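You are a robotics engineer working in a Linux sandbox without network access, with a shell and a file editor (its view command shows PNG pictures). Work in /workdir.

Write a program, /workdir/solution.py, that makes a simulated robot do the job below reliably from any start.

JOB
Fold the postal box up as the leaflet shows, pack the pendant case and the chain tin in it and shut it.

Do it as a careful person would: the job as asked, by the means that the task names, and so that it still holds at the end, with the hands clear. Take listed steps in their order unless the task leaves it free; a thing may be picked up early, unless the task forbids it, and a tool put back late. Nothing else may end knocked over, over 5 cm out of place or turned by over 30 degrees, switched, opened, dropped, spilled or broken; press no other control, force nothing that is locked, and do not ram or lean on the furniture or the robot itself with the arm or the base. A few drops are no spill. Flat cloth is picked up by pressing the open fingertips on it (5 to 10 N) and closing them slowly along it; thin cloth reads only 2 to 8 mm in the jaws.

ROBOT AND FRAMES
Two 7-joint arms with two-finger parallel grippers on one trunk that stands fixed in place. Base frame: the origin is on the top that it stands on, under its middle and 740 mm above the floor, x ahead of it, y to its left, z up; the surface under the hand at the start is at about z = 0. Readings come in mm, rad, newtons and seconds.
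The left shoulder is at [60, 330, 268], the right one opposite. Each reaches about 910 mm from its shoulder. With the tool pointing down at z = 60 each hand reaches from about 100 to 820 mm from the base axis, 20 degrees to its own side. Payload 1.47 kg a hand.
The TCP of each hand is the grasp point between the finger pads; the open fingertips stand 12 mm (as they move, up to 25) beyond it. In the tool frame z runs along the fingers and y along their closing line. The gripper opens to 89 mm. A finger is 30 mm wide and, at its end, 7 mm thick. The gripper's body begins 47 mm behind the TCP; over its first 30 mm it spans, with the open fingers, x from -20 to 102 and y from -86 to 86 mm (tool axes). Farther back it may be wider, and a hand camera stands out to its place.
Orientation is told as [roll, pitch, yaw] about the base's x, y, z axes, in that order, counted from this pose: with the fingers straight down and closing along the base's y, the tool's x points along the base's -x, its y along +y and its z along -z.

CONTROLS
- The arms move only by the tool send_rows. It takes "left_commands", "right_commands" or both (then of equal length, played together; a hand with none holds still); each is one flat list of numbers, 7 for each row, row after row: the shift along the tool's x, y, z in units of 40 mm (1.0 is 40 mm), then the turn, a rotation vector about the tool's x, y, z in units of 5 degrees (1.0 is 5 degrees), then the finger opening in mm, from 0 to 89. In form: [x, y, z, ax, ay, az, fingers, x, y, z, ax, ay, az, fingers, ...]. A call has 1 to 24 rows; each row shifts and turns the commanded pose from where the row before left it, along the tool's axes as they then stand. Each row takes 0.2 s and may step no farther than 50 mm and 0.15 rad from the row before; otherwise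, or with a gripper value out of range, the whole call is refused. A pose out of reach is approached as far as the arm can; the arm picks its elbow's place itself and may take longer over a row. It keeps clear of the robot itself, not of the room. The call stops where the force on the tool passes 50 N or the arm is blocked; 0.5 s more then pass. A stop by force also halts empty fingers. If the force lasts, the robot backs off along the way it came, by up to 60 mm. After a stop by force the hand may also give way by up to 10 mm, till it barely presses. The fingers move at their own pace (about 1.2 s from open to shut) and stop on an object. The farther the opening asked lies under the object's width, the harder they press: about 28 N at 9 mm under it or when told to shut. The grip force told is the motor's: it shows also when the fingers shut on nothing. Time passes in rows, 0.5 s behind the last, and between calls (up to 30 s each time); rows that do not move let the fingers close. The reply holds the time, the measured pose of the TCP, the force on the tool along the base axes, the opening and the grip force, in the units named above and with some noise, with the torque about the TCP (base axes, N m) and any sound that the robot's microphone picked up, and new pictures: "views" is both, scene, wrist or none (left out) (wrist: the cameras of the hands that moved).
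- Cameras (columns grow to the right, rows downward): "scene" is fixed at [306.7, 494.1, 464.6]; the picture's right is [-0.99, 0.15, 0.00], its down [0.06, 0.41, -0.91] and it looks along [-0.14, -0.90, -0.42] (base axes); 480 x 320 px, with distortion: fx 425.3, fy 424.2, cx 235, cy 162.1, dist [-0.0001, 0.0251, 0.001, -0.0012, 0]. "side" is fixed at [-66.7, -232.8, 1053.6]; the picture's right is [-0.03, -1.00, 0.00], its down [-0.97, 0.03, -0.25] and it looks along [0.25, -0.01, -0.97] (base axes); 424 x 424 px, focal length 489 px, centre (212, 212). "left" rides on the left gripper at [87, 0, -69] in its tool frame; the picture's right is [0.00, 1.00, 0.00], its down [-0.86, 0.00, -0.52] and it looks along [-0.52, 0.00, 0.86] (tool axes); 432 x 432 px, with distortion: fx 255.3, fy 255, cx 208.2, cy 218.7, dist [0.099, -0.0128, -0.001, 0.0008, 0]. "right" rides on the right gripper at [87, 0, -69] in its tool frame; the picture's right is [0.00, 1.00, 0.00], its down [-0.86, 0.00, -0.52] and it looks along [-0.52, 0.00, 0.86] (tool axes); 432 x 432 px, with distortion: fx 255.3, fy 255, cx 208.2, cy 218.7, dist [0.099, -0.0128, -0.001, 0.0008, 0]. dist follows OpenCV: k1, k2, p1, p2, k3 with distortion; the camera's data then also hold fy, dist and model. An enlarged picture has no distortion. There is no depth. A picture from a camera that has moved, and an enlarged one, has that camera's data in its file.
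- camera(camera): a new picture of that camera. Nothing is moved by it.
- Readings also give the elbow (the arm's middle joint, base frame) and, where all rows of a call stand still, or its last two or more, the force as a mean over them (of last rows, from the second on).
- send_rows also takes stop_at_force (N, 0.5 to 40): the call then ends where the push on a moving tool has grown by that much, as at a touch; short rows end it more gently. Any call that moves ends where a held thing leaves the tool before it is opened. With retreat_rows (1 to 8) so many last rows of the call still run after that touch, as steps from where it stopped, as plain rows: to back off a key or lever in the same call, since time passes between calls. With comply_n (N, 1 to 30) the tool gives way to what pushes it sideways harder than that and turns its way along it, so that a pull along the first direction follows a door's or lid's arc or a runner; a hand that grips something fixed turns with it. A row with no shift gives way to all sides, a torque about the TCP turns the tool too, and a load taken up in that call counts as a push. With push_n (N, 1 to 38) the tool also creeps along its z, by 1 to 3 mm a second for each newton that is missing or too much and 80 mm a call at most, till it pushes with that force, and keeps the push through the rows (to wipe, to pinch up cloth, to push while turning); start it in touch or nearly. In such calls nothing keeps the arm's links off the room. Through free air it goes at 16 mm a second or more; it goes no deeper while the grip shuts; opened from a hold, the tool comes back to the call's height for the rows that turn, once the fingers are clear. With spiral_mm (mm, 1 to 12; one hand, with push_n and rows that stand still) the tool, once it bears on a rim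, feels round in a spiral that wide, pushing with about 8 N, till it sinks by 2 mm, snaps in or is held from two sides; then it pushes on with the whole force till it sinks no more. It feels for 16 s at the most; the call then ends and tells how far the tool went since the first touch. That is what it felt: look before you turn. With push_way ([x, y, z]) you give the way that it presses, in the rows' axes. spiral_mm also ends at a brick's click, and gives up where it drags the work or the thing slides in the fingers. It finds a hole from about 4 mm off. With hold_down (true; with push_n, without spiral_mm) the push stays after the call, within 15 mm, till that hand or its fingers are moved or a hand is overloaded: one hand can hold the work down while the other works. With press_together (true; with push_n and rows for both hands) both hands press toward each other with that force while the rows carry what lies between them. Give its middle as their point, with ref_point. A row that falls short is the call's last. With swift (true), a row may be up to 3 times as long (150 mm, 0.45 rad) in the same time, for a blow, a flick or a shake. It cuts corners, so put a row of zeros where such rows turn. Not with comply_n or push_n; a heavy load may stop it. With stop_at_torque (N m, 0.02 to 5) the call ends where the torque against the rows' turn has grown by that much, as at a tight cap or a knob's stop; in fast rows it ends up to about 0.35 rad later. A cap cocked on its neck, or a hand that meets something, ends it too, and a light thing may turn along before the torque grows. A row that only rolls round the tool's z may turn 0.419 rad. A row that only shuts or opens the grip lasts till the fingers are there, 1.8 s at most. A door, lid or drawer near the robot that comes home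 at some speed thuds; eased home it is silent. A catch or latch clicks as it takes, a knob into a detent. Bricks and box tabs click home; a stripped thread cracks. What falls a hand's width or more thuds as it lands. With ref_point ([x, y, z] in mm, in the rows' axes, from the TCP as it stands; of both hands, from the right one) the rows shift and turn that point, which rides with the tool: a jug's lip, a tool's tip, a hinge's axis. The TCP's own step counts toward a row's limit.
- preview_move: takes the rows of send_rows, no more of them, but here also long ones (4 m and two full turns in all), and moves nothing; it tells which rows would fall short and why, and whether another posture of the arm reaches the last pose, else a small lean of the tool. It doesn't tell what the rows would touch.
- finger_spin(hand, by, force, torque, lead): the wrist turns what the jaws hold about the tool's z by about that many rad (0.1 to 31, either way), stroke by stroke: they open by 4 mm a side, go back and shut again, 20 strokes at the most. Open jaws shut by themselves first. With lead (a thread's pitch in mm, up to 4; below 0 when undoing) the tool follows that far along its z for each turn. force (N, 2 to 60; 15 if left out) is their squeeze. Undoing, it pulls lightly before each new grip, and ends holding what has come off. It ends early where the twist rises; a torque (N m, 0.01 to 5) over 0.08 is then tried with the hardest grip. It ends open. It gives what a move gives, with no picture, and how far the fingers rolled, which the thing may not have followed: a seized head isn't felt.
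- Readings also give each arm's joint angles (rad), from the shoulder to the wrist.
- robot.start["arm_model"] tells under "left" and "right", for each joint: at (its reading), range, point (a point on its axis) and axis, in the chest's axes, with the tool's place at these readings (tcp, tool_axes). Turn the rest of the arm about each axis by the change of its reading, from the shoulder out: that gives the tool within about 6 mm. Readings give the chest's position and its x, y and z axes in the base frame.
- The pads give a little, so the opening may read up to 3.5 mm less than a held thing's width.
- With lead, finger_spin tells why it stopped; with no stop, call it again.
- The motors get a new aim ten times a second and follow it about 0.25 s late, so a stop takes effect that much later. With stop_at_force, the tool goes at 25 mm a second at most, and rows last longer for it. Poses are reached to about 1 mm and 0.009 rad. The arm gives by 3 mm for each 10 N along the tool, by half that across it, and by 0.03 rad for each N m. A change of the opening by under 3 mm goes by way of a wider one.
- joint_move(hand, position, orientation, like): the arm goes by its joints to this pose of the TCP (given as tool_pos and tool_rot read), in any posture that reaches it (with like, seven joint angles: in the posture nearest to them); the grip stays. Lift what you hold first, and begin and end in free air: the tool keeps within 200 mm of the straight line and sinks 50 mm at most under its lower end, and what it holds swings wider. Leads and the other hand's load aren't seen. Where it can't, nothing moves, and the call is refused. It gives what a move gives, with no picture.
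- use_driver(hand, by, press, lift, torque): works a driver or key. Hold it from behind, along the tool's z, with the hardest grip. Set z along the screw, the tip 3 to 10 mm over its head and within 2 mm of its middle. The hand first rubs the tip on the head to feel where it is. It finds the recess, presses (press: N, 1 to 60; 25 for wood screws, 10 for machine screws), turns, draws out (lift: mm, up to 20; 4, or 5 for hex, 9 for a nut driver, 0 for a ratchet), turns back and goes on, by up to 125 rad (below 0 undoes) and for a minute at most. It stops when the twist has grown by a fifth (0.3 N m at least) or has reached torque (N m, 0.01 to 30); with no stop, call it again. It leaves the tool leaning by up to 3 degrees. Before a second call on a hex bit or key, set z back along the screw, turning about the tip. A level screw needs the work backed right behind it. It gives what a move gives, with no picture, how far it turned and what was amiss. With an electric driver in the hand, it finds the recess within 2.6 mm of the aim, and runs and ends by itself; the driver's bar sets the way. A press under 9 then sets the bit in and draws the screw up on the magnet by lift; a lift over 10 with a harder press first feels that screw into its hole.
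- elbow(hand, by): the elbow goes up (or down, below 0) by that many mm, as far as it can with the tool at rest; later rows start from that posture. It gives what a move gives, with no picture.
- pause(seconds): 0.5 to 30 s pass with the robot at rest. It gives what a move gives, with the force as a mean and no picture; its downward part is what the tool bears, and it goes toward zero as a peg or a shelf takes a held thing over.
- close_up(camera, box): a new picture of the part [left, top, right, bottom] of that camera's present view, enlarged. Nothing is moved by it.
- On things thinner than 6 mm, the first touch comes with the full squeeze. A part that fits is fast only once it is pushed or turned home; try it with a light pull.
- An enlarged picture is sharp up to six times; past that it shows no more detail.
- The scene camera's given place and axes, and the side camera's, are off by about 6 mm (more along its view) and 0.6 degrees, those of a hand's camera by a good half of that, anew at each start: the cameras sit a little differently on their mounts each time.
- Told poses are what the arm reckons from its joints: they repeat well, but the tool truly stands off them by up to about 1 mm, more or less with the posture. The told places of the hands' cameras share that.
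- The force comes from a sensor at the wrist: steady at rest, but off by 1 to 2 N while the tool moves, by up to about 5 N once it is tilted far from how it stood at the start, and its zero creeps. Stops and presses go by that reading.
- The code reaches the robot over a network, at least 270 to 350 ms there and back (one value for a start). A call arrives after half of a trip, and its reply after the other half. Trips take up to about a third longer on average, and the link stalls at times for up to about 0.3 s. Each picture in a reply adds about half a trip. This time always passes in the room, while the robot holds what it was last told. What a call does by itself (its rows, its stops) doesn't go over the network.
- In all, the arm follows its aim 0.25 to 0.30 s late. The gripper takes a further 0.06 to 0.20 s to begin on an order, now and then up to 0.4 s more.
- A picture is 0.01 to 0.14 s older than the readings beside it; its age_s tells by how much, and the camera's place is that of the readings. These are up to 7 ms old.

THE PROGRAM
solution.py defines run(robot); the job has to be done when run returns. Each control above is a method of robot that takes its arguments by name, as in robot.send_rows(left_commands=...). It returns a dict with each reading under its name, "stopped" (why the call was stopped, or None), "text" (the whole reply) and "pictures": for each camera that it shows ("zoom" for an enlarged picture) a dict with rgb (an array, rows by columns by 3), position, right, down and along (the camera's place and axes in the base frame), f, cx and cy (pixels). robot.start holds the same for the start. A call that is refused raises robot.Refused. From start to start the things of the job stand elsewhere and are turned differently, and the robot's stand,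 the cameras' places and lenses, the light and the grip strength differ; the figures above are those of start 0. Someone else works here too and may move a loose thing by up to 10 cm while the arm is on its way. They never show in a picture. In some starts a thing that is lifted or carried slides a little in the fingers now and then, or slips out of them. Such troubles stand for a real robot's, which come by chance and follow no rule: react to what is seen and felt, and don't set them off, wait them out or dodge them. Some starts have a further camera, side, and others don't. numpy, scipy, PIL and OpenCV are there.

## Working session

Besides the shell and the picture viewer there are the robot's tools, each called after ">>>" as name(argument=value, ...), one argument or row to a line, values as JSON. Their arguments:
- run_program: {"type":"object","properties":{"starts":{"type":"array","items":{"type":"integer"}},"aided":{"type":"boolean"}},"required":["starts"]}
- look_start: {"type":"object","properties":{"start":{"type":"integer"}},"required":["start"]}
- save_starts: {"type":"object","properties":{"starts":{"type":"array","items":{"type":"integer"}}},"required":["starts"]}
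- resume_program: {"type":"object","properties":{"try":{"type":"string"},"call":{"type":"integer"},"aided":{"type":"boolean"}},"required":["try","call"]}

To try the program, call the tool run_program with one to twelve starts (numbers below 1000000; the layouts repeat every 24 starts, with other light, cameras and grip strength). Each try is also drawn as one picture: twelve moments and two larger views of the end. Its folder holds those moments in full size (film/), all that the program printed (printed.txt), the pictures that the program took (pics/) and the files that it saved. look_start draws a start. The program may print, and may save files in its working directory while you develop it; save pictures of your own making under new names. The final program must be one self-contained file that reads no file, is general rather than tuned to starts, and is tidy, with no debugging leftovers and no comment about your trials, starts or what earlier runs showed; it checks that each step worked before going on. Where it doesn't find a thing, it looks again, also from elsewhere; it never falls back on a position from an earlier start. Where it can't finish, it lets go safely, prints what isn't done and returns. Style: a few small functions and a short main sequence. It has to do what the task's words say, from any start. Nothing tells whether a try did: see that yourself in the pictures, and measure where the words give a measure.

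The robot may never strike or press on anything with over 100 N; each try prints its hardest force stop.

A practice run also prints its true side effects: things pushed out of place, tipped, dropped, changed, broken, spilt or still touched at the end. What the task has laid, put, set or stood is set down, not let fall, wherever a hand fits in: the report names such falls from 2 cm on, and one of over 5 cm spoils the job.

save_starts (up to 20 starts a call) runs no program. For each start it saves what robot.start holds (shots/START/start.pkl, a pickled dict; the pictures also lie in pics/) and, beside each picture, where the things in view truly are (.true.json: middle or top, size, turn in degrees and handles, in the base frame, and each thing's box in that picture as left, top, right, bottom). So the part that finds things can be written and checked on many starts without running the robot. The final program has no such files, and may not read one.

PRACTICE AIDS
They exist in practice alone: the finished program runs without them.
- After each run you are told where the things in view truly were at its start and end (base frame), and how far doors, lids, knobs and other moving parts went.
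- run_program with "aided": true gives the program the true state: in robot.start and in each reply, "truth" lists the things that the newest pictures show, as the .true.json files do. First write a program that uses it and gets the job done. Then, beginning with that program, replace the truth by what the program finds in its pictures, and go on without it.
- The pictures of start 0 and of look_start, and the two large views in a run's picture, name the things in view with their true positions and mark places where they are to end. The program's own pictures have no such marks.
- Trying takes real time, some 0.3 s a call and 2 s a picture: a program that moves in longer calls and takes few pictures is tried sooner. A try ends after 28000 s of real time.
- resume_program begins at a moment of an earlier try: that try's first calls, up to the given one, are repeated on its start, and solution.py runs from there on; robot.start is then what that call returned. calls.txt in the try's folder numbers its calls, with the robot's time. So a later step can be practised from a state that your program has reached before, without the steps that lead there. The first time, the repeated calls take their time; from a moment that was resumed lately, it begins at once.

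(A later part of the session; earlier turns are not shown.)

```bash
cd /workdir; ./lg.sh 049_start146 | head -120; cat lg.sh
```

```text
#13 t22 SPOT (pendant case, ([ 92., 512., 3.]), [105.0, 505.0, 19.0], 99.0) (chain tin, ([188., 524., 0.]), [197.0, 519.0, 18.0], 99.0) last [188. 524. 0.]
#17 t57 ACT drag right pose: ([-65., 0., 3.]), places: ([-83.9, -15.6, 0. ])
#28 t73 ACT drag right pose: ([-65., 0., 3.]), places: ([-22. , -2.2, -0. ])
#41 t92 ACT fold_side side: -1 right lean: 25, toward: -85, distance: 130, camera: 0, along: -35
#61 t136 LOOK 2 ok [190.3 93.1 109.8] err [ 0.2 -1. -0.1] 177 5 ls=89/91 lfe=-31/-30 lbe=-30/-30
#65 t155 ACT slide right pose: ([-86.5, 0. , 30. ]), places: ([-121.7, -42.1, 337.4])
#79 t175 ACT fold_side side: 1 left lean: 22, toward: 45, distance: 108, camera: 0, along: 0
#99 t218 LOOK 2 ok [269.6 -7.9 447.1] err [-1.2 0.1 -0.2] 144 6 rs=92/91 rfe=-30/-29 rbe=-29/-29
#104 t230 ACT fold_ear side: 1, end: 1 right lean: 25, camera: -30
#120 t259 LOOK 2 ok [268.2 -7.2 447.1] err [0.1 1.4 0. ] 130 9 rbe=85/85
#127 t273 ACT fold_ear side: -1, end: 1 left lean: 25, camera: 30
#143 t302 LOOK 2 ok [268.4 -2.1 447.8] err [2. 1.1 0.2] 132 1 lbe=85/84
#148 t310 ACT fold_ear side: 1, end: -1 right lean: 15, camera: 0
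#164 t339 LOOK 2 FAIL [270. -3.8 447.6] err [nan nan nan] rfe=-30/87
#170 t349 LOOK 2 ok [266.5 -3. 447.7] err [0.9 3.1 0.1] 153 32 rfe=85/87
#176 t362 ACT fold_ear side: -1, end: -1 left lean: 15, camera: 60
#192 t391 LOOK 2 ok [266.2 -6.3 447.3] err [-1.1 3.3 -0.2] 32 6 lfe=85/86
#197 t410 ACT slide right pose: ([86.5, 0. , 30. ]), places: ([-143. , 36. , 337.3])
#211 t434 LOOK 2 FAIL [ 226.6 -145.8 785. ] err [nan nan nan] 
#219 t453 ACT raise_front right lean: 27, camera: 0, flip: 0, slant: 35
#240 t490 LOOK 2 ok [ 227.8 -145.4 785.1] err [1.2 0.8 0.3] 117 4 fw=44/44 wt=11/10 iw=1/1
#245 t496 ACT roll_front right lean: 27, camera: 0, flip: 0
#272 t547 LOOK 2 ok [ 227.6 -147.5 784.8] err [ 1.3 -0.3 0.1] 79 7 fw=90/89 wt=100/91 iw=90/88
#277 t582 LOOK 2 FAIL [ 227.6 -147.5 784.8] err [nan nan nan] 
#284 t597 ACT slide right pose: ([ 0. , -68.2, 28. ]), places: ([219.5, 145.7, 135.1])
#300 t627 ACT raise_back right lean: 25, toward: -85, distance: 82, camera: 0, flip: 180
#327 t675 LOOK 2 ok [186.9 112.7 920.2] err [-0.2 -0.9 0.5] 183 16 bw=40/35 lid=0/7
#333 t690 ACT fold_wing side: 1 left lean: 32, toward: 0, distance: 110, camera: 0
#353 t740 ACT level left lean: 12, toward: 90, across: 0, camera: -180
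#360 t748 LOOK 2 ok [185.9 112.9 919.8] err [ 0.8 -1.3 0.1] 102 9 rw=100/97
#365 t758 ACT fold_wing side: -1 left lean: 22, toward: -45, distance: 110, camera: 0
#384 t804 ACT level left lean: 12, toward: 90, across: 0, camera: -180
#391 t812 LOOK 2 ok [185.5 112.8 919.9] err [ 0.9 -1.2 0.2] 87 1 lw=89/96
#395 t822 ACT fold_flap right lean: 25, toward: -85, distance: 80, camera: -90
#412 t859 ACT level left lean: 12, toward: 90, across: 0, camera: -180
#419 t867 LOOK 2 ok [185.4 113. 919.9] err [ 1.1 -1.5 0.2] 106 40 flap=0/44
#423 t876 SPOT (chain tin, ([196., 520., 0.]), [197.0, 519.0, 18.0], 99.0) last [196. 520. 0.]
#423 t876 ACT pick_up left width: 49, floor: np.float64(9.0), lean: -15, camera: 180
#430 t887 REFUSED joint_move it found no way there; nothing moved
#435 t901 ACT set_down left spot: (-38, 2), floor: 3.0, width: 49, lean: -15, camera: 0
#442 t910 SPOT (chain tin, ([220., 128., 0.]), [224.0, 126.0, 12.0], 119.0) last [220. 128. 0.]
#446 t920 SPOT (pendant case, ([104., 508., 9.]), [105.0, 505.0, 19.0], 99.0) last [104. 508. 9.]
#446 t920 ACT pick_up left width: 54, floor: np.float64(9.0), lean: -28, camera: 180
#453 t931 REFUSED joint_move it found no way there; nothing moved
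#459 t946 ACT set_down left spot: (38, 2), floor: 3.0, width: 54, lean: -28, camera: 0
#466 t955 SPOT (pendant case, ([152., 100., 18.]), [150.0, 99.0, 13.0], 110.0) last [152. 100. 18.]
#468 t968 REFUSED joint_move it found no way there; nothing moved
#471 t973 ACT slide right pose: ([ 0. , -68.2, 28. ]), places: ([-74.3, 26.2, 337. ])
#475 t979 !! Upset the fingers do not hold what they should
#480 t990 ACT slide right pose: ([ 0. , -68.2, 28. ]), places: ([-75.3, 28. , 337.9])
#484 t997 !! Upset the fingers do not hold what they should
#487 t997 REFUSED joint_move it found no way there; nothing moved
#490 t1008 ACT slide right pose: ([ 0. , -68.2, 28. ]), places: ([-74.7, 27.3, 337.4])
#494 t1015 !! Upset the fingers do not hold what they should
#497 t1015 REFUSED joint_move it found no way there; nothing moved
#500 t1025 ACT slide right pose: ([ 0. , -68.2, 28. ]), places: ([-75.1, 27.2, 337.6])
#504 t1034 !! Upset the fingers do not hold what they should
#506 t1034 !! Upset there is no free way for the arms
#509 t1034 END [ 187. 112. -160.3] wall top: 89.6, inner wall: 89.6, front wall: 89.4, left front ear: 89.6, right front ear: 89.6, left side: 89.6, right side: 89.7, left back ear: 84.4, ri
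# lg.sh RUN [from to]: summary or detail
if [ -z "$2" ]; then grep -v '^#[0-9]* t[0-9]*    ' runs/$1/log.txt | grep -v SNAP | awk '!(/LOOK/ && !/=/ && / ok /)' | sed -e 's/array//g' -e 's/agree//' -e "s/[{}']//g" -e 's/  */ /g' | cut -c1-${W:-190}
else awk -v a=$2 -v b=$3 '{n=substr($1,2)+0} n>=a && n<=b' runs/$1/log.txt | sed -e 's/  */ /g' -e 's/\[ /[/g' | cut -c1-${W:-190}; fi
```

```bash
cd /workdir; cat src/1_arm.py src/2_box.py
```

```text
"""Folds a postal box, packs the pendant case and the chain tin in it, and shuts it.

The hand cameras map the table and follow the box. Each fold is written once, in the frame of the
box, and is first sketched against the map to choose the hands and a place where both have room.
Lengths are in mm and forces in N; angles are in degrees, except those of the joints.
"""
import copy
import heapq
from collections import namedtuple
from functools import lru_cache, partial
from itertools import product

import cv2
import numpy as np
from scipy import ndimage, sparse
from scipy.sparse.csgraph import dijkstra
from scipy.spatial.transform import Rotation

HANDS = ("left", "right")
OTHER = {"left": "right", "right": "left"}
UP = np.array([0.0, 0.0, 1.0])


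class Failure(Exception):
    """The job cannot go on."""


class Upset(Exception):
    """A step met something unforeseen and has to begin anew."""


# ---------------------------------------------------------------- geometry

def sin(angle):
    return np.sin(np.radians(angle))


def cos(angle):
    return np.cos(np.radians(angle))


def heading(angle):
    """Level unit vector at this angle from x."""
    return np.array([cos(angle), sin(angle), 0.0])


def unit(vectors):
    return vectors / np.maximum(np.linalg.norm(vectors, axis=-1, keepdims=True), 1e-9)


def turn(axis, angle):
    """Rotation matrices about one axis by one or many angles."""
    cross = np.cross(np.eye(3), axis)
    angle = np.asarray(angle, float)[..., None, None]
    return np.eye(3) + sin(angle) * cross + (1 - cos(angle)) * (cross @ cross)


def to_base(place, points):
    """Points of a frame at place (x, y, yaw) in the base frame; either may be many."""
    place = np.asarray(place, float)
    shift = place * [1, 1, 0]
    return points @ np.swapaxes(turn(UP, place[..., 2]), -1, -2) + shift[..., None, :]


def tool(camera, lean=0.0, toward=0.0):
    """Axes of a tool that points down, camera to one heading, its body leaning toward another."""
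    upright = np.stack([heading(camera), heading(camera - 90), -UP], axis=1)
    return turn(heading(toward + 90), lean) @ upright


def tip_length(grip):
    """How far the fingertips stand beyond the TCP at this opening."""
    return np.interp(grip, [0, 20, 30, 45, 60, 70, 80, 89], [24.6, 25.4, 25, 23.8, 21, 18.8, 15.8, 12.4])


class Pose(namedtuple("Pose", "tip axes grip load", defaults=(0.0, (0.0, 0.0, 0.0)))):
    """Where the fingertips are, the tool's axes, the opening, and the force that the tool bears."""

    @property
    def tcp(self):
        return self.tip - self.axes[..., 2] * tip_length(self.grip)

    def moved(self, shift):
        return self._replace(tip=self.tip + shift, load=np.zeros(3))

    def bearing(self, load):
        return self._replace(load=np.asarray(load, float))

    def opened(self, grip):
        shift = self.axes[..., 2] * (tip_length(grip) - tip_length(self.grip))
        return self._replace(tip=self.tip + shift, grip=grip)

    def tilted(self, axis, angle):
        """Tilted about the tool's x (0) or y (1), and drawn back by what a corner of the fingertips then stands out."""
        back = self.axes[:, 2] * abs(sin(angle)) * (3, 15)[axis]
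        return self._replace(tip=self.tip - back, axes=self.axes @ turn(np.eye(3)[axis], angle))

    def seen_from(self, place):
        """This pose of a frame at place (one or many) in the base frame."""
        spin = turn(UP, np.asarray(place, float)[..., 2])
        tip = to_base(place, np.asarray(self.tip, float)[None])[..., 0, :]
        return Pose(tip, spin @ self.axes, self.grip, spin @ self.load)


# ---------------------------------------------------------------- kinematics

SHOULDER = {"left": np.array([60.0, 330.0, 268.0]), "right": np.array([60.0, -330.0, 268.0])}
SENSE = {"left": np.array([-1, 1, -1, 1, -1, 1, -1]), "right": np.ones(7)}
LINKS = np.array([[0, 0, 0], [0, 0, 293], [52.5, 0, 0], [-77.5, 0, 342.5], [0, 0, 0], [-76, 0, 97], [0, 0, 150]])
JOINT_AXES = np.eye(3)[[2, 1, 2, 1, 2, 1, 2]]
JOINT_GIVE = np.array([0.5, 0.9, 1.5, 1.1, 0.8, 1.6, 0.0]) * 1e-6
TOOL_FLIP = np.diag([-1.0, -1.0, 1.0])
TOOL_DOWN = np.diag([-1.0, 1.0, -1.0])

# Balls that cover the arm: link, centre (mirrored in y) and radius.
ARM_BALLS = [(0, 0, 62, -5, 54), (1, 0, 60, 70, 52), (1, 0, 0, 150, 52), (2, 0, 0, -80, 50), (2, 48, 46, -5, 50),
             (3, -40, 52, 50, 45), (3, -72, 22, 105, 45), (3, -77, 0, 160, 43), (4, 0, 0, -125, 43),
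             (4, 0, 22, -70, 40), (4, 0, 40, -8, 45), (5, -35, 0, 0, 47), (5, -76, 0, 0, 44), (5, -76, 0, 50, 43)]
ARM_BALLS = np.array(sorted({(k, x, side * y, z, r) for k, x, y, z, r in ARM_BALLS for side in (1, -1)}))
ARM_PARTS = len(ARM_BALLS)
UPPER_ARM = int((ARM_BALLS[:, 0] < 2).sum())


def hand_balls(grip):
    """Balls that cover the gripper and its camera, in the tool frame."""
    half, tip = grip / 2, tip_length(grip)
    pairs = [(0, half + 2, tip - 15, 16), (0, half + 10, tip - 42, 18), (0, max(33, half + 22), -40, 21),
             (11, 27, -70, 28), (-11, 27, -70, 28)]
    singles = [(0, 0, -105, 42), (0, 0, -140, 42), (-38, 0, -100, 23), (58, 0, -102, 18), (91, 0, -80, 26)]
    return np.array([(x, side * y, z, r) for x, y, z, r in pairs for side in (1, -1)] + singles)


def hand_at(pose):
    balls = hand_balls(pose.grip)
    return pose.tcp + balls[:, :3] @ pose.axes.T, balls[:, 3]


def link_frames(hand, joints):
    """Origin and axes of each link, and last of the tool, for one or many postures."""
    angles = np.degrees(joints) * SENSE[hand]
    origin, axes, frames = np.broadcast_to(SHOULDER[hand], angles.shape[:-1] + (3,)), np.eye(3), []
    for k in range(7):
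        axes = axes @ turn(JOINT_AXES[k], angles[..., k])
        frames.append((origin, axes))
        origin = origin + axes @ LINKS[k]
    return frames + [(origin, axes @ TOOL_FLIP)]


def body(hand, joints, grip):
    """Centres and radii of the balls that cover an arm and its hand."""
    groups = [ARM_BALLS[ARM_BALLS[:, 0] == k, 1:] for k in range(7)] + [hand_balls(grip)]
    centres = [origin[..., None, :] + balls[:, :3] @ np.swapaxes(axes, -1, -2)
               for (origin, axes), balls in zip(link_frames(hand, joints), groups)]
    return np.concatenate(centres, axis=-2), np.concatenate(groups)[:, 3]


def gaps_between(one, other):
    """Gap between each ball of one body and each of another."""
    (a, a_size), (b, b_size) = one, other
    square = (a * a).sum(-1)[..., None] + (b * b).sum(-1)[..., None, :] - 2 * a @ np.swapaxes(b, -1, -2)
    return np.sqrt(np.maximum(square, 0)) - a_size[:, None] - b_size


def solve(hand, pose):
    """Joints that reach a pose (one or many) with the elbow up, and how many rad they have to spare."""
    upper, lower = np.hypot(52.5, 293), np.hypot(77.5, 342.5)
    along = pose.axes[..., 2]
    hub = pose.tcp - 247 * along - SHOULDER[hand]
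    forearm = unit(hub * [1, 1, 0])
    for _ in range(10):
        offset = unit(forearm - along * (forearm * along).sum(-1, keepdims=True))
        x, y, z = np.moveaxis(hub - 76 * offset, -1, 0)
        stretch = (x * x + y * y + z * z - upper ** 2 - lower ** 2) / (2 * upper * lower)
        bend = np.arccos(np.clip(stretch, -1, 1))
        q1 = np.arctan2(y, x)
        q2 = np.arctan2(np.hypot(x, y), z) - np.arctan2(lower * np.sin(bend), upper + lower * np.cos(bend)) - 0.1773
        q4 = bend + 0.3998
        forearm = np.stack([np.sin(q2 + q4) * np.cos(q1), np.sin(q2 + q4) * np.sin(q1), np.cos(q2 + q4)], -1)
    elbow_axis = np.stack([-np.sin(q1), np.cos(q1), 0 * q1], -1)
    wrist_axis = unit(np.cross(forearm, along))
    q5 = np.arctan2((np.cross(elbow_axis, wrist_axis) * forearm).sum(-1), (elbow_axis * wrist_axis).sum(-1))
    q6 = np.arccos(np.clip((forearm * along).sum(-1), -1, 1))
    q7 = np.arctan2(-(pose.axes[..., 0] * wrist_axis).sum(-1), (pose.axes[..., 0] * offset).sum(-1))
    settled = np.where((offset * np.cross(along, wrist_axis)).sum(-1) > 0.9998, 1, -1)
    inward = q1 * SENSE[hand][0]
    spare = np.min([2.4 + inward, 1.85 - inward, (3.1 - q4) / 2, bend - 0.4, 1.7 - abs(q5), q6 - 0.27, 2.85 - abs(q7), settled], axis=0)
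    return np.stack([q1, q2, 0 * q1, q4, q5, q6, q7], -1) * SENSE[hand], spare


def compliance(hand, joints):
    """How many mm the fingertips give for each N."""
    *frames, (tcp, axes) = link_frames(hand, joints)
    tip = tcp + 25 * axes[:, 2]
    arms = np.array([np.cross(frame @ axis, tip - origin) for (origin, frame), axis in zip(frames, JOINT_AXES)])
    return 0.12 * np.eye(3) + 0.16 * np.outer(axes[:, 2], axes[:, 2]) + arms.T * JOINT_GIVE @ arms
# ---------------------------------------------------------------- the box

# The box frame stands under the middle of the floor, x to the right side and y toward the lid.
# A panel hangs on its parent by a crease that lies `start` from that middle toward the heading `out`.
Panel = namedtuple("Panel", "parent out start outline")
CARD = 3.0
WALL_TOP = 54.6


def mirrored(half):
    return half + [(-x, y) for x, y in half[::-1]]


def cut_out():
    """The panels of the flat blank, each after its parent."""
    panels = {
        "floor": Panel(None, -90, -71.6, mirrored([(86.5, -71.6), (86.5, 71.6)])),
        "front wall": Panel("floor", -90, 71.6, mirrored([(88, -71.6), (88, -123.2)])),
        "wall top": Panel("front wall", -90, 123.2, mirrored([(84, -123.2), (84, -130)])),
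        "inner wall": Panel("wall top", -90, 130, mirrored([(84, -130), (81.5, -179)])),
        "back wall": Panel("floor", 90, 71.6, mirrored([(86.5, 71.6), (86.5, 122.6)])),
        "lid": Panel("back wall", 90, 122.6, mirrored([(82.5, 122.6), (82.5, 255.7)])),
        "flap": Panel("lid", 90, 255.7, mirrored([(77.5, 255.7), (65.5, 298.5)])),
    }
    side = np.array([(86.5, -68.5), (138, -68.5), (138, 68.5), (86.5, 68.5)])
    ear = np.array([(89.8, 68.3), (136, 68.3), (136, 107), (126, 127), (89.8, 127)])
    wing = np.array([(82, 128), (98, 135), (112, 152), (125, 174), (125, 231), (82, 247.5)])
    for name, across, out in (("right", 1, 0), ("left", -1, 180)):
        panels[f"{name} side"] = Panel("floor", out, 86.5, side * [across, 1])
        panels[f"{name} front ear"] = Panel(f"{name} side", -90, 68.3, ear * [across, -1])
        panels[f"{name} back ear"] = Panel(f"{name} side", 90, 68.3, ear * [across, 1])
        panels[f"{name} wing"] = Panel("lid", out, 82, wing * [across, 1])
    return panels


PANELS = cut_out()


def fold(angles):
    """For each panel, the rotation and shift that take it from the flat blank to these fold angles."""
    moves = {None: (np.eye(3), np.zeros(3))}
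    for name, panel in PANELS.items():
        spin, shift = moves[panel.parent]
        own = turn(heading(panel.out - 90), angles.get(name, 0.0))
        crease = heading(panel.out) * panel.start + UP * CARD / 2
        moves[name] = spin @ own, shift + spin @ (crease - own @ crease)
    return moves


@lru_cache(None)
def flat_rim(name, spacing):
    """Corners of a flat panel in its mid plane, and points along its rim with their directions."""
    corners = np.array([(x, y, CARD / 2) for x, y in PANELS[name].outline])
    points, directions = [], []
    for start, end in zip(corners, np.roll(corners, -1, axis=0)):
        count = int(np.ceil(np.linalg.norm(end - start) / spacing))
        points += [start + (end - start) * (k + 0.5) / count for k in range(count)]
        directions += [unit(end - start)] * count
    return corners, np.array(points), np.array(directions)


def shape(angles, spacing=8):
    """The folded box: corners by panel, and rim points with their directions and panel normals."""
    moves, corners, points, directions, normals = fold(angles), [], [], [], []
    for name in PANELS:
        (spin, shift), (flat_corners, rim, along) = moves[name], flat_rim(name, spacing)
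        corners.append(flat_corners @ spin.T + shift)
        points.append(rim @ spin.T + shift)
        directions.append(along @ spin.T)
        normals.append(np.tile(spin[:, 2], (len(rim), 1)))
    return corners, np.vstack(points), np.vstack(directions), np.vstack(normals)


def box_points(angles):
    """A few hundred points that outline the folded box."""
    corners, rim, _, _ = shape(angles, 30)
    return np.vstack(corners + [rim])


def walls(angles):
    """The raised part of the box's rim, as balls without size."""
    rim = shape(angles)[1]
    return rim[rim[:, 2] > 8], np.zeros((rim[:, 2] > 8).sum())
```

```bash
cd /workdir; cat src/5_steps.py
```

```text
# ---------------------------------------------------------------- the steps, in the frame of the box

HOVER = 115.0
PAD = 15.5
# The outer profile of a finger: thickness against distance from its end.
FINGER = np.array([(0, 0), (3, 0), (6, 3), (13, 10), (13, 40)], float)
SIDE_NAME = {1: "right", -1: "left"}


def above(pose, height=HOVER):
    return pose.moved(UP * (height - pose.tip[2]))


def on_card(spot, axes, height=CARD):
    """Shut fingers whose lowest edge rests on a level surface."""
    return Pose(np.r_[spot[:2], height + abs(axes[2, 0]) * 15 + abs(axes[2, 1]) * 3.5], axes)


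def hold(hand, pose, load, way=None):
    """Comes to a pose from above, or by the given way, and presses there."""
    hand.move(way[:1] if way else [above(pose)])
    hand.move((way or []) + [pose.moved(UP * 8)], step=12 if way else 25)
    hand.tare()
    hand.move([pose, pose.bearing(0.75 * load)], step=4)
    hand.check_resistance(UP, load[2] / 3 - 3)
    hand.press(load)


def let_go(hand, pose):
    hand.move([pose.moved(UP), pose.moved(UP * 12)], step=8)
    hand.move([pose.moved(UP * 12 - pose.axes[:, 2] * 100)])


def behind(crease, out, distance, lean, toward, camera):
    """A fingertip on the card in line with a fold; the headings count from the one away from the fold."""
    return on_card(crease - heading(out) * distance, tool(out + 180 + camera, lean, out + 180 + toward))


def hold_behind(hand, crease, out, **holding):
    pose = behind(crease, out, **holding)
    hold(hand, pose, UP * 32 - heading(out) * 4)
    return pose


def hold_lid(hand, crease, out, **holding):
    """Eases the raised lid down onto the table, as the empty box rocks back with it, and holds it there.
    Returns the way that lets it up again."""
    pose, pivot = behind(crease, out, **holding), np.array([0, 71.6, 0])
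    arc = [Pose(pivot + turn(heading(0), angle) @ (pose.tip + UP * 3 - pivot), turn(heading(0), angle / 2) @ pose.axes) for angle in (10, 22, 34, 46)]
    arc.append(arc[-1].moved(-60 * arc[-1].axes[:, 2]))
    hold(hand, pose, UP * 32 - heading(out) * 4, arc[::-1])
    return [pose.moved(UP), pose.moved(UP * 6)] + arc


def lift_edge(hand, crease, out, width, preload, angle, sag=0.0, finger=None):
    """Raises a panel, unless it is up already, by the friction of a fingertip pressed against its edge;
    a panel that bends gets shorter by `sag` mm a degree. A `finger` other than the side of the shut ones is
    a pose about its touching point. Returns the pose function of that point: distance from the crease, and height."""
    outward, weighed = heading(out), finger is None
    finger = finger or Pose(outward * PAD, tool(out))

    def at(distance, height):
        return finger.moved(crease + outward * distance + UP * height)

    def lifting(a):
        radial, tangent = outward * cos(a) + UP * sin(a), UP * cos(a) - outward * sin(a)
        reach = width - sag * a
        return at(reach * cos(a) + 1.5 * sin(a), table + reach * sin(a)).moved(extra).bearing(radial * preload - tangent * 210 / width)

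    hand.move([at(width + 8, HOVER)])
    for _ in range(3):
        hand.move([at(width + 8, 10)], step=25)
        hand.tare()
        hand.move([at(width + 8, 0).bearing(UP * 5)], step=4)
        tip, force = hand.feel()
        table, down = (tip[2] - finger.tip[2], UP * 2.5) if force[2] > 1.5 else (-1.5, np.zeros(3))
        hand.move([at(width + gap, table).bearing(down + outward * push) for gap, push in ((4, 0), (0, 1.5), (0, preload))], step=4)
        extra = hand.press(down + outward * (preload + 1), tries=5)
        tip, force = hand.feel()
        error, _, ridden = (tip - at(width, table).tip) @ tool(out) * [1, 1, -1]
        if error > 7 or table > 2.5 or ridden > 2:
            raise Upset("the fingertip missed the edge")
        if error < -14 or force @ outward < preload - 4:
            hand.move([at(width + 6, 3)], step=8)
            return at
        hand.move([lifting(a) for a in np.linspace(0, angle, 9)[1:]], step=max(6, width / 10))
        force = hand.feel()[1]
        crease = crease + outward * error
        hand.move([at(width * cos(angle) + 7, width * sin(angle) - 4), at(width + 6, width * sin(angle) - 12)], step=12)
        if force @ outward > preload + 4.5:
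            raise Upset("the panel does not bend at its crease")
        if np.linalg.norm(force) > 2.5 or not weighed:
            return at
        preload += 1.5
    raise Upset("the edge slips off the fingertip")


def stand_up(hand, crease, out, width):
    """Lifts a short panel, gets under it and pushes it upright."""
    at, outward = lift_edge(hand, crease, out, width, 11, 38), heading(out)
    hand.move([at(width + 6, 3), at(width - 1, 3).bearing(outward * 7), at(width * 0.92, 12).bearing(outward * 7),
               at(width * 0.75, 21).bearing(outward * 5), at(width * 0.4, 25), at(0, 26)], step=6)
    hand.check_resistance(outward, 1.2)
    return at


def overfold(hand, at, out, radius, angle, last_load):
    """Bends an upright panel on, so that it springs back to upright."""
    arc = [at(radius * cos(a) - 1.5 * sin(a), 1.5 + radius * sin(a) - 1.5 * cos(a)) for a in np.r_[125:angle:15, angle]]
    hand.move([pose.bearing(heading(out) * 2 + UP * 2) for pose in arc[:-1]] + [arc[-1].bearing(last_load)], step=6)


def fold_side(work, aid, side, along, **holding):
    out = 90 - 90 * side
    crease = np.array([86.5 * side, along, 0])
    held = hold_behind(aid, crease, out, **holding)
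    at = stand_up(work, crease, out, 51.5)
    overfold(work, at, out, 38, 151, heading(out) * 4 + UP * 12)
    work.wait(9)
    work.move([at(30, 26), at(30, HOVER)], step=15)
    let_go(aid, held)


def pinch(hand, pose, opening):
    hand.move([above(pose.opened(opening))])
    hand.move([above(pose.opened(opening), 65)])
    hand.move([pose.opened(opening)], step=12)
    hand.grip(0)


def unpinch(hand, pose, opening):
    hand.grip(opening)
    hand.move([above(pose.opened(opening))], step=25)


def fold_ear(work, aid, side, end, lean, camera):
    """One hand pinches the side while the other sweeps its ear round, nearly flat against it."""
    held = Pose(np.array([86.5 * side, (22 * sin(lean) / cos(lean) - 46) * end, 30]), tool(-90 * end, lean, -90 * end))
    axes = tool(90 * end + camera, 8, 90 * end)

    def pushing(angle):
        ear = np.array([-side * sin(angle), end * cos(angle), 0])
        ahead = np.array([-side * cos(angle), -end * sin(angle), 0])
        back = 1.5 + 13 * abs(ahead @ axes[:, 1]) + PAD * abs(ahead @ axes[:, 0])
        return Pose(np.array([86.5 * side, 68.3 * end, 16]) + 38 * ear - back * ahead, axes)

    pinch(aid, held, 50)
    work.move([above(pushing(-95))])
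    work.move([above(pushing(-95), 65)])
    work.move([pushing(-95)], step=12)
    work.check_free()
    work.move([pushing(a) for a in np.r_[-75, -55, -30:170:15, 170]], step=7)
    work.move([pushing(a) for a in range(150, 45, -15)], step=12)
    work.move([above(pushing(60))], step=25)
    unpinch(aid, held, 50)


def raise_front(work, aid, flip, slant, lean, camera):
    """The far edge is lifted a little; then the pad of a slanting finger gets under the wall and stands it up."""
    crease, outward = np.array([0, -71.6, 0]), heading(-90)

    def at(distance, height, part=1.0):
        tip = crease + outward * (distance - 38 * cos(slant)) + UP * (height + 38 * sin(slant))
        return Pose(tip, tool(-90 + (flip + 90) * part, slant * part, -90), 76)

    def under(angle):
        radial, tangent = outward * cos(angle) + UP * sin(angle), UP * cos(angle) - outward * sin(angle)
        ramp = max(90 - slant, angle)
        spot = 53 * radial - 1.5 * tangent + UP * 1.5 - 10 * (outward * cos(ramp) + UP * sin(ramp))
        return at(spot @ outward, spot[2]).bearing(radial * 2 - tangent * 5)

    held = hold_behind(aid, crease, -90, distance=107.6, lean=lean, toward=0, camera=camera)
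    lift_edge(work, crease, -90, 107.4, 8, 42, sag=0.06)
    work.move([at(150, 70, 1 / 3), at(135, 70, 2 / 3), at(118, 60)])
    work.move([at(118, 5)], step=20)
    work.move([at(60, 4)] + [under(angle) for angle in (15, 25, 35, 45, 55, 70, 80, 89)], step=6)
    away = under(55).moved(-110 * under(55).axes[:, 2])
    work.move([under(70).moved(0), under(55).moved(0), away], step=15)
    let_go(aid, held)


def roll_front(work, aid, flip, lean, camera):
    """Open fingers roll the inner wall over the ears, pinch the double wall and press its tabs home.
    The pinch strokes upward, which eases the tabs over the floor."""

    def at(inward, height, tilt, grip):
        tip = np.array([0, -71.6 + inward - grip / 2 * cos(tilt), height - grip / 2 * sin(tilt)])
        return Pose(tip, tool(flip, tilt, -90), grip)

    def along(angle):
        return np.array([-cos(angle), sin(angle)])

    def touching(wall, bend, distance):
        normal = along(wall + bend + 90)
        profile = FINGER @ [[cos(25), sin(25)], [-sin(25), cos(25)]]
        spot = [0, 1.5] + 51.6 * along(wall) + 6.8 * along(wall + 0.7 * bend) + distance * along(wall + bend) - 1.5 * normal
        return at(*(spot - profile[np.argmax(profile @ normal)]), 25, 50)

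    held = hold_behind(aid, np.array([0, -71.6, 0]), -90, distance=107.6, lean=lean, toward=0, camera=camera)
    work.move([above(at(-112, 60, 25, 50), 150)])
    work.move([at(-112, 60, 25, 50)], step=25)
    roll = (45, 15, 34), (58, 18, 34), (70, 22, 34), (80, 28, 34), (84, 42, 37), (82, 58, 40), (81, 74, 41), (80, 90, 41)
    work.move([touching(*angles) for angles in roll] + [at(37, 52, 20, 48), at(35, 40, 14, 44)], step=5, swing=2.3)
    nearer = held.moved([0, -29, 0])
    aid.move([held.moved(UP * 5), nearer.moved(UP * 5), nearer], step=10)
    aid.move([nearer.bearing(UP * 28)], step=4)
    aid.press(UP * 28)
    work.move([at(31, 30, 9, 37), at(28, 20, 4, 33), at(27, 9, 0, 29)], step=5, swing=2.3)
    wall = Pose(np.array([0, -68.2, 16]), tool(flip))
    for _ in range(4):
        work.move([wall.moved([0, 6, -6]), wall.bearing([0, 5, -9])], step=1.6)
        if work.width() < 12:
            break
        work.grip(work.width() + 5)
        work.move([at(work.width() - 3, 9, 0, work.width())], step=5)
    work.move([wall], step=4)
    work.grip(0)
    work.check_width(12, 6)
    let_go(aid, nearer)
    work.move([wall.moved(-2 * UP).bearing(UP * 12)], step=4)
    work.grip(30)
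    work.move([above(wall.opened(30), 75)], step=25)
    top = Pose(np.array([0, -66, WALL_TOP]), tool(flip))
    work.grip(0)
    work.move([top.moved(UP * 7)])
    work.move([top, top.bearing(UP * 28)], step=2.5)
    work.move([top.moved(UP * 2), above(top)], step=15)


def fold_wing(work, aid, side, **holding):
    out = 90 - 90 * side
    crease = np.array([82 * side, 202, 0])
    way_up = hold_lid(aid, crease, out, **holding)
    at = stand_up(work, crease, out, 43)
    overfold(work, at, out, 33, 168, heading(out) + UP * 4)
    work.wait(2)
    work.move([at(-10, 35), at(25, 35), at(25, HOVER)], step=15)
    aid.move(way_up, step=9)


def fold_flap(work, aid, **holding):
    """The flap is bent only to upright: what springs back of it keeps the lid shut."""
    crease = np.array([0, 255.7, 0])
    way_up = hold_lid(aid, crease, 90, **holding)
    at = stand_up(work, crease, 90, 42.8)
    work.move([at(35, 26), at(35, HOVER)], step=15)
    aid.move(way_up, step=9)


def on_floor(across, camera, lean, toward):
    return on_card((across, 36), tool(camera, lean, toward))


def level(work, aid, **touching):
    """A fingertip on its floor brings the box, which may have stayed rocked back, down flat again."""
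    pose = on_floor(**touching)
    work.move([above(pose, 150)])
    work.move([pose.moved(UP * 45)], step=20)
    work.lower(pose.moved(UP * 2))
    work.move([above(pose, 150)], step=25)


def raise_back(work, aid, flip, **holding):
    """The far edge is lifted a little, so that a slanting finger gets under it. Then the flap is pinched
    and swung up, under a pull that keeps the lid in line with the back wall."""
    crease = np.array([0, 71.6, 0])

    def radial(angle):
        return np.array([0, cos(angle), sin(angle)])

    def pad(distance, angle, lean, grip=30, depth=0):
        tip = crease + distance * radial(angle) + grip / 2 * radial(180 - lean) - depth * radial(90 - lean)
        return Pose(tip, tool(flip, lean, 90), grip)

    def taut(angle):
        return pad(reach - (angle - 45) / 25, angle, min(90 - angle, 38), 0).bearing(-6 * radial(angle) - 1.5 * radial(angle + 90))

    held = hold_behind(aid, crease, 90, **holding)
    finger = pad(0, 0, 14).moved(-crease)
    crease = lift_edge(work, crease, 90, 226.9, 9, 38, sag=0.03, finger=finger)(0, 1.5).tip - finger.tip
    work.move([pad(236, 0.5, 38)], step=20)
    work.move([pad(227 - 0.085 * angle, angle, 38, depth=17) for angle in (4, 12, 20, 28, 35, 42)], step=12)
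    work.tare()
    work.grip(0)
    work.check_width(4, 2.5)
    work.press(-6 * radial(45))
    reach = np.linalg.norm(work.feel()[0] - crease)
    work.move([taut(a) for a in range(50, 87, 6)], step=14)
    work.wait(3)
    work.move([taut(a).moved(0) for a in (76, 66, 56, 47)], step=20)
    work.grip(30)
    work.move([pad(275, 43, 35)], step=15)
    let_go(aid, held)


def shut_lid(work, aid, flip, work_tilt, aid_tilt):
    """One hand brings the lid over and straddles the back corner; the other tucks the flap in."""
    back_crease, lid_crease = np.array([71.6, 1.5]), np.array([71.6, 52.6])

    def at(spot, lean):
        tip = np.array([0, spot[0] + 40 * cos(lean), spot[1] - 40 * sin(lean)])
        return Pose(tip, tool(flip, lean, 90), 80).tilted(1, work_tilt)

    def front_edge(inward, height, lean):
        axes = tool(-90, lean, -90)
        return Pose(np.array([0, inward, height]) + PAD * axes[:, 0], axes).tilted(0, aid_tilt)

    def under(crease, distance, angle):
        normal = np.array([sin(angle), -cos(angle)])
        profile = FINGER[:4] @ [[-cos(38), sin(38)], [sin(38), cos(38)]]
        touching = profile[3 if angle < 60 else np.argmin(profile @ normal)]
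        return at(crease + distance * heading(angle)[:2] + 1.5 * normal - touching, 38)

    def lid(ajar, load=(0, 0, 0)):
        lean = min(38, ajar + 15)
        spot = 73.6 - 80 * cos(lean)
        return at((spot, 52.6 + (1.5 + (71.6 - spot) * sin(ajar)) / cos(ajar)), lean).bearing(load)

    def flap(ajar, bend, distance, lean, load=(0, 0, 0)):
        a, b = 180 - ajar, 180 - ajar + bend
        spot = lid_crease + 133.1 * heading(a)[:2] + distance * heading(b)[:2] + 1.5 * heading(b - 90)[:2]
        return front_edge(*spot, lean).bearing(load)

    held = front_edge(-70.2 + 31 * cos(35), WALL_TOP + 31 * sin(35), 35)
    hold(aid, held, np.array([0, -1, 22]))
    work.move([above(under(back_crease, 225, 21), 190)])
    work.move([under(back_crease, *spot) for spot in ((225, 21), (195, 21), (171, 24))], step=15)
    work.move([under(back_crease, *spot) for spot in ((171, 32), (171, 42), (166, 55), (158, 68), (152, 82))]
              + [under(lid_crease, *spot) for spot in ((100, 97), (97, 112))], step=10)
    work.move([under(lid_crease, 93, 127), under(lid_crease, 88, 137)], step=6)
    aid.move([held, held.moved(UP * 4), front_edge(-115, 80, 35), front_edge(-120, 125, 35)], step=10)
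    work.move([lid(32, (0, 1, 2)), lid(25, (0, 1, 2))], step=5)
    aid.move([flap(25, 25, 36, 35)], step=10)
    aid.move([flap(25, 45, 34, 35), flap(25, 62, 33, 33, (0, -1, 1)), flap(25, 80, 33, 28, (0, -3, 1))], step=5)
    tuck = (0, -3, 0)
    work.move([lid(24, (0, 2, 1))], step=4, partner=[flap(24, 95, 33, 22, tuck), flap(24, 108, 33, 15, tuck)])
    work.move([lid(19, (0, 2.5, 2))], step=3, partner=[flap(19, 108, 29, 15, tuck)])
    work.move([lid(14, (0, 2.5, 4))], step=3, partner=[flap(14, 104, 17, 15, tuck)])
    work.move([lid(12, (0, 0, 3))], step=4, partner=[front_edge(-80, 70, 15)])
    aid.move([front_edge(-110, HOVER, 15)], step=20)
    work.move([lid(ajar, (0, 1, 5)) for ajar in (8, 4, 2)], step=3)
    work.move([lid(3), at((2, 66), 15), at((20, 130), 15)], step=8)


def press_lid(work, aid, camera, lean, along):
    """A fingertip that bridges lid and front wall brings the lid down flush."""
    pose = on_card((along, -60), tool(camera, lean), WALL_TOP)
    work.move([above(pose)])
    work.move([pose.moved(UP * 22)], step=20)
    work.move([pose, pose.bearing(UP * 16)], step=3)
    work.check_resistance(UP, 5)
    if work.feel()[0][2] > pose.tip[2] + 4:
        raise Upset("the lid does not go down")
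    work.move([pose.moved(UP * 3), above(pose)], step=15)


def grasp(spot, floor, camera, lean, width):
    """Fingers that hold a thing which lies on this floor."""
    return on_card(spot, tool(camera, lean, camera), floor + 4)._replace(grip=width)


def pick_up(work, aid, floor, **grasping):
    pose = grasp((0, 0), floor, **grasping)
    wide = pose.opened(pose.grip + 24)
    work.move([above(wide)])
    work.move([wide.moved(UP * 24)], step=20)
    work.lower(wide)
    excess = work.feel()[0][2] - pose.tip[2]
    if excess > 12:
        raise Upset("a finger came down on something")
    work.move([wide.moved(UP * max(excess - 2, 0))])
    work.clasp(pose.grip)
    work.move([above(pose, 80)], step=15)
    work.check_width(pose.grip, 6)


def set_down(work, aid, spot, floor, **grasping):
    """Lowers a held thing till it lies on the floor, and lets it go."""
    pose = grasp(spot, floor, **grasping)
    work.move([above(pose, 85)])
    work.move([pose.moved(UP * 22)], step=15)
    work.lower(pose.moved(-6 * UP))
    work.check_width(pose.grip, 6)
    work.grip(pose.grip + 14)
    work.move([above(pose.opened(pose.grip + 14))], step=20)


def drag(work, aid, pose, places):
    """A fingertip pressed on the flat blank draws it along, though not all the way."""
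    hold(work, pose, UP * 8)
    work.move([pose.seen_from(place).bearing(UP * 8 - 4 * unit(places[-1])) for place in places], step=12)
    work.move([above(pose.seen_from(places[-1]))], step=20)


def nudge(work, aid, pose, places):
    """A fingertip on the table pushes an edge of the flat blank round."""
    clear = pose.moved(10 * pose.axes[:, 0] * np.sign(pose.axes[:, 0] @ pose.tip))
    work.move([above(clear)])
    work.move([clear.moved(UP * 10)], step=25)
    work.tare()
    work.move([clear.bearing(UP * 4)], step=4)
    work.move([pose.seen_from(place).bearing(UP * 3) for place in places], step=8)
    work.move([clear.moved(UP * 2).seen_from(places[-1]), above(clear.seen_from(places[-1]))], step=15)


def slide(work, aid, pose, places):
    """Takes the box through these places by a wall that stands."""
    pinch(work, pose, 45)
    work.check_width(7, 5.5)
    work.move([pose.moved(UP / 2).seen_from(place) for place in places], step=16, swing=4)
    unpinch(work, pose.seen_from(places[-1]), 45)


# A step has ways to be done, the angles that it leaves, the least angles that show it done, the angles that
# cannot change any more once it is done, those that the box passes through meanwhile, and maybe a step
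# that has to follow at once, or a thing to be fetched for it.
Step = namedtuple("Step", "name act options result proof locks passing sequel thing", defaults=({}, {}, {}, {}, None, None))
RAISED, ROCKED, UPRIGHT = {"back wall": 36, "lid": 8}, {"floor": 42, "back wall": 42, "lid": 0}, {"back wall": 87}
TRAY = {"left side": 90, "right side": 90, "front wall": 90, "wall top": 90, "inner wall": 90, **RAISED,
        **{f"{name} {end} ear": 90 for name in HANDS for end in ("front", "back")}}
LEANS, TILTS = (0, -15, 12, -28, 20, 26), (0, 18, -18)
STEEP = [dict(lean=lean, camera=0) for lean in (27, 35)]


def varied(options, **choices):
    return [{**option, **dict(zip(choices, values))} for values in product(*choices.values()) for option in options]


def holds(*distances):
    leans = [dict(lean=lean, toward=toward) for lean, toward in ((20, 0), (0, 0), (22, 45), (22, -45), (25, 85), (25, -85), (32, 0))]
    return varied(leans, distance=distances, camera=(0, 45, -45, 90, -90, 130, -130))


def packing(thing, across):
    """The step that puts a thing into the box, by the grasps that fit between its walls."""
    cameras, rim = (0, 180) if len(thing.yaws) > 1 else (0, 180, 30, -30, 150, -150), walls(TRAY)
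    grasps = varied([dict(spot=(across, 2), floor=CARD, width=thing.width)], lean=LEANS, camera=cameras)
    return Step(thing.name, set_down, [way for way in grasps if gaps_between(hand_at(grasp(**way)), rim).min() > 2], thing=thing)


def levelling():
    """The step that sets the box level, by the touches that fit between its walls as it comes down."""
    leans = [dict(lean=lean, toward=toward) for lean, toward in ((12, 90), (0, 90), (26, 90), (20, 45), (20, 135))]
    ways = varied(leans, across=(0, 35, -35), camera=range(-180, 180, 45))
    for tilt, height in (34, 110), (34, 70), (34, 26), (17, 12), (0, 2):
        rim = walls({**TRAY, "floor": tilt})
        ways = [way for way in ways if gaps_between(hand_at(on_floor(**way).moved(UP * height)), rim).min() > 0]
    return Step("floor", level, ways)


LEVEL = levelling()
SIDES = [Step(f"{name} side", partial(fold_side, side=side), varied(holds(108, 130), along=(0, 35, -35)),
              {f"{name} side": 90, f"{name} front ear": -25, f"{name} back ear": -25}, {f"{name} side": 78}) for side, name in SIDE_NAME.items()]
EARS = [Step(f"{name} {word} ear", partial(fold_ear, side=side, end=end), varied([{}], lean=(15, 25), camera=(0, 30, -30, 60, -60)),
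             {f"{name} {word} ear": 85}, {f"{name} {word} ear": 50})
        for side, name in SIDE_NAME.items() for end, word in ((-1, "front"), (1, "back"))]
FRONT = Step("front wall", raise_front, varied(STEEP, flip=(0, -180), slant=(35, 28)), {"front wall": 45, "wall top": 14, "inner wall": 2}, {"front wall": 28})
ROLL = Step("inner wall", roll_front, varied(STEEP, flip=(0, 180)), {"front wall": 90, "wall top": 90, "inner wall": 90},
            {"front wall": 75, "wall top": 40, "inner wall": 60},
            {"front wall": 89.5, "wall top": 93, "inner wall": 86, **{f"{name} {part}": 90 for name in HANDS for part in ("side", "front ear")}})
BACK = Step("back wall", raise_back, varied(holds(62, 82), flip=(0, 180)), RAISED, {"back wall": 18}, passing=UPRIGHT)
WINGS = [Step(f"{name} wing", partial(fold_wing, side=side), holds(110, 128), {f"{name} wing": 90}, {f"{name} wing": 78},
              passing=ROCKED, sequel=LEVEL)
         for side, name in SIDE_NAME.items()]
FLAP = Step("flap", fold_flap, holds(80, 100), {"flap": 45}, locks={"flap": 45}, passing=ROCKED, sequel=LEVEL)
SHUT = Step("lid", shut_lid, varied([{}], work_tilt=TILTS, aid_tilt=TILTS, flip=(0, 180)),
            {"back wall": 87, "lid": 91, "flap": 88}, {"back wall": 78, "lid": 78},
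            {"flap": 88, **{f"{name} {part}": 90 for name in HANDS for part in ("wing", "back ear")}}, UPRIGHT)
FLUSH = Step("lid's edge", press_lid, varied([{}], lean=(0, 15, -15, 30, -30), along=(0, 35, -35), camera=(-90, 90)), {"lid": 92}, {"lid": 70})
PACKING = [packing(thing, across) for thing, across in zip(THINGS, (38, -38))]
STAGES = [SIDES, EARS, [FRONT], [ROLL], [BACK], WINGS, [FLAP], PACKING, [SHUT], [FLUSH]]
```

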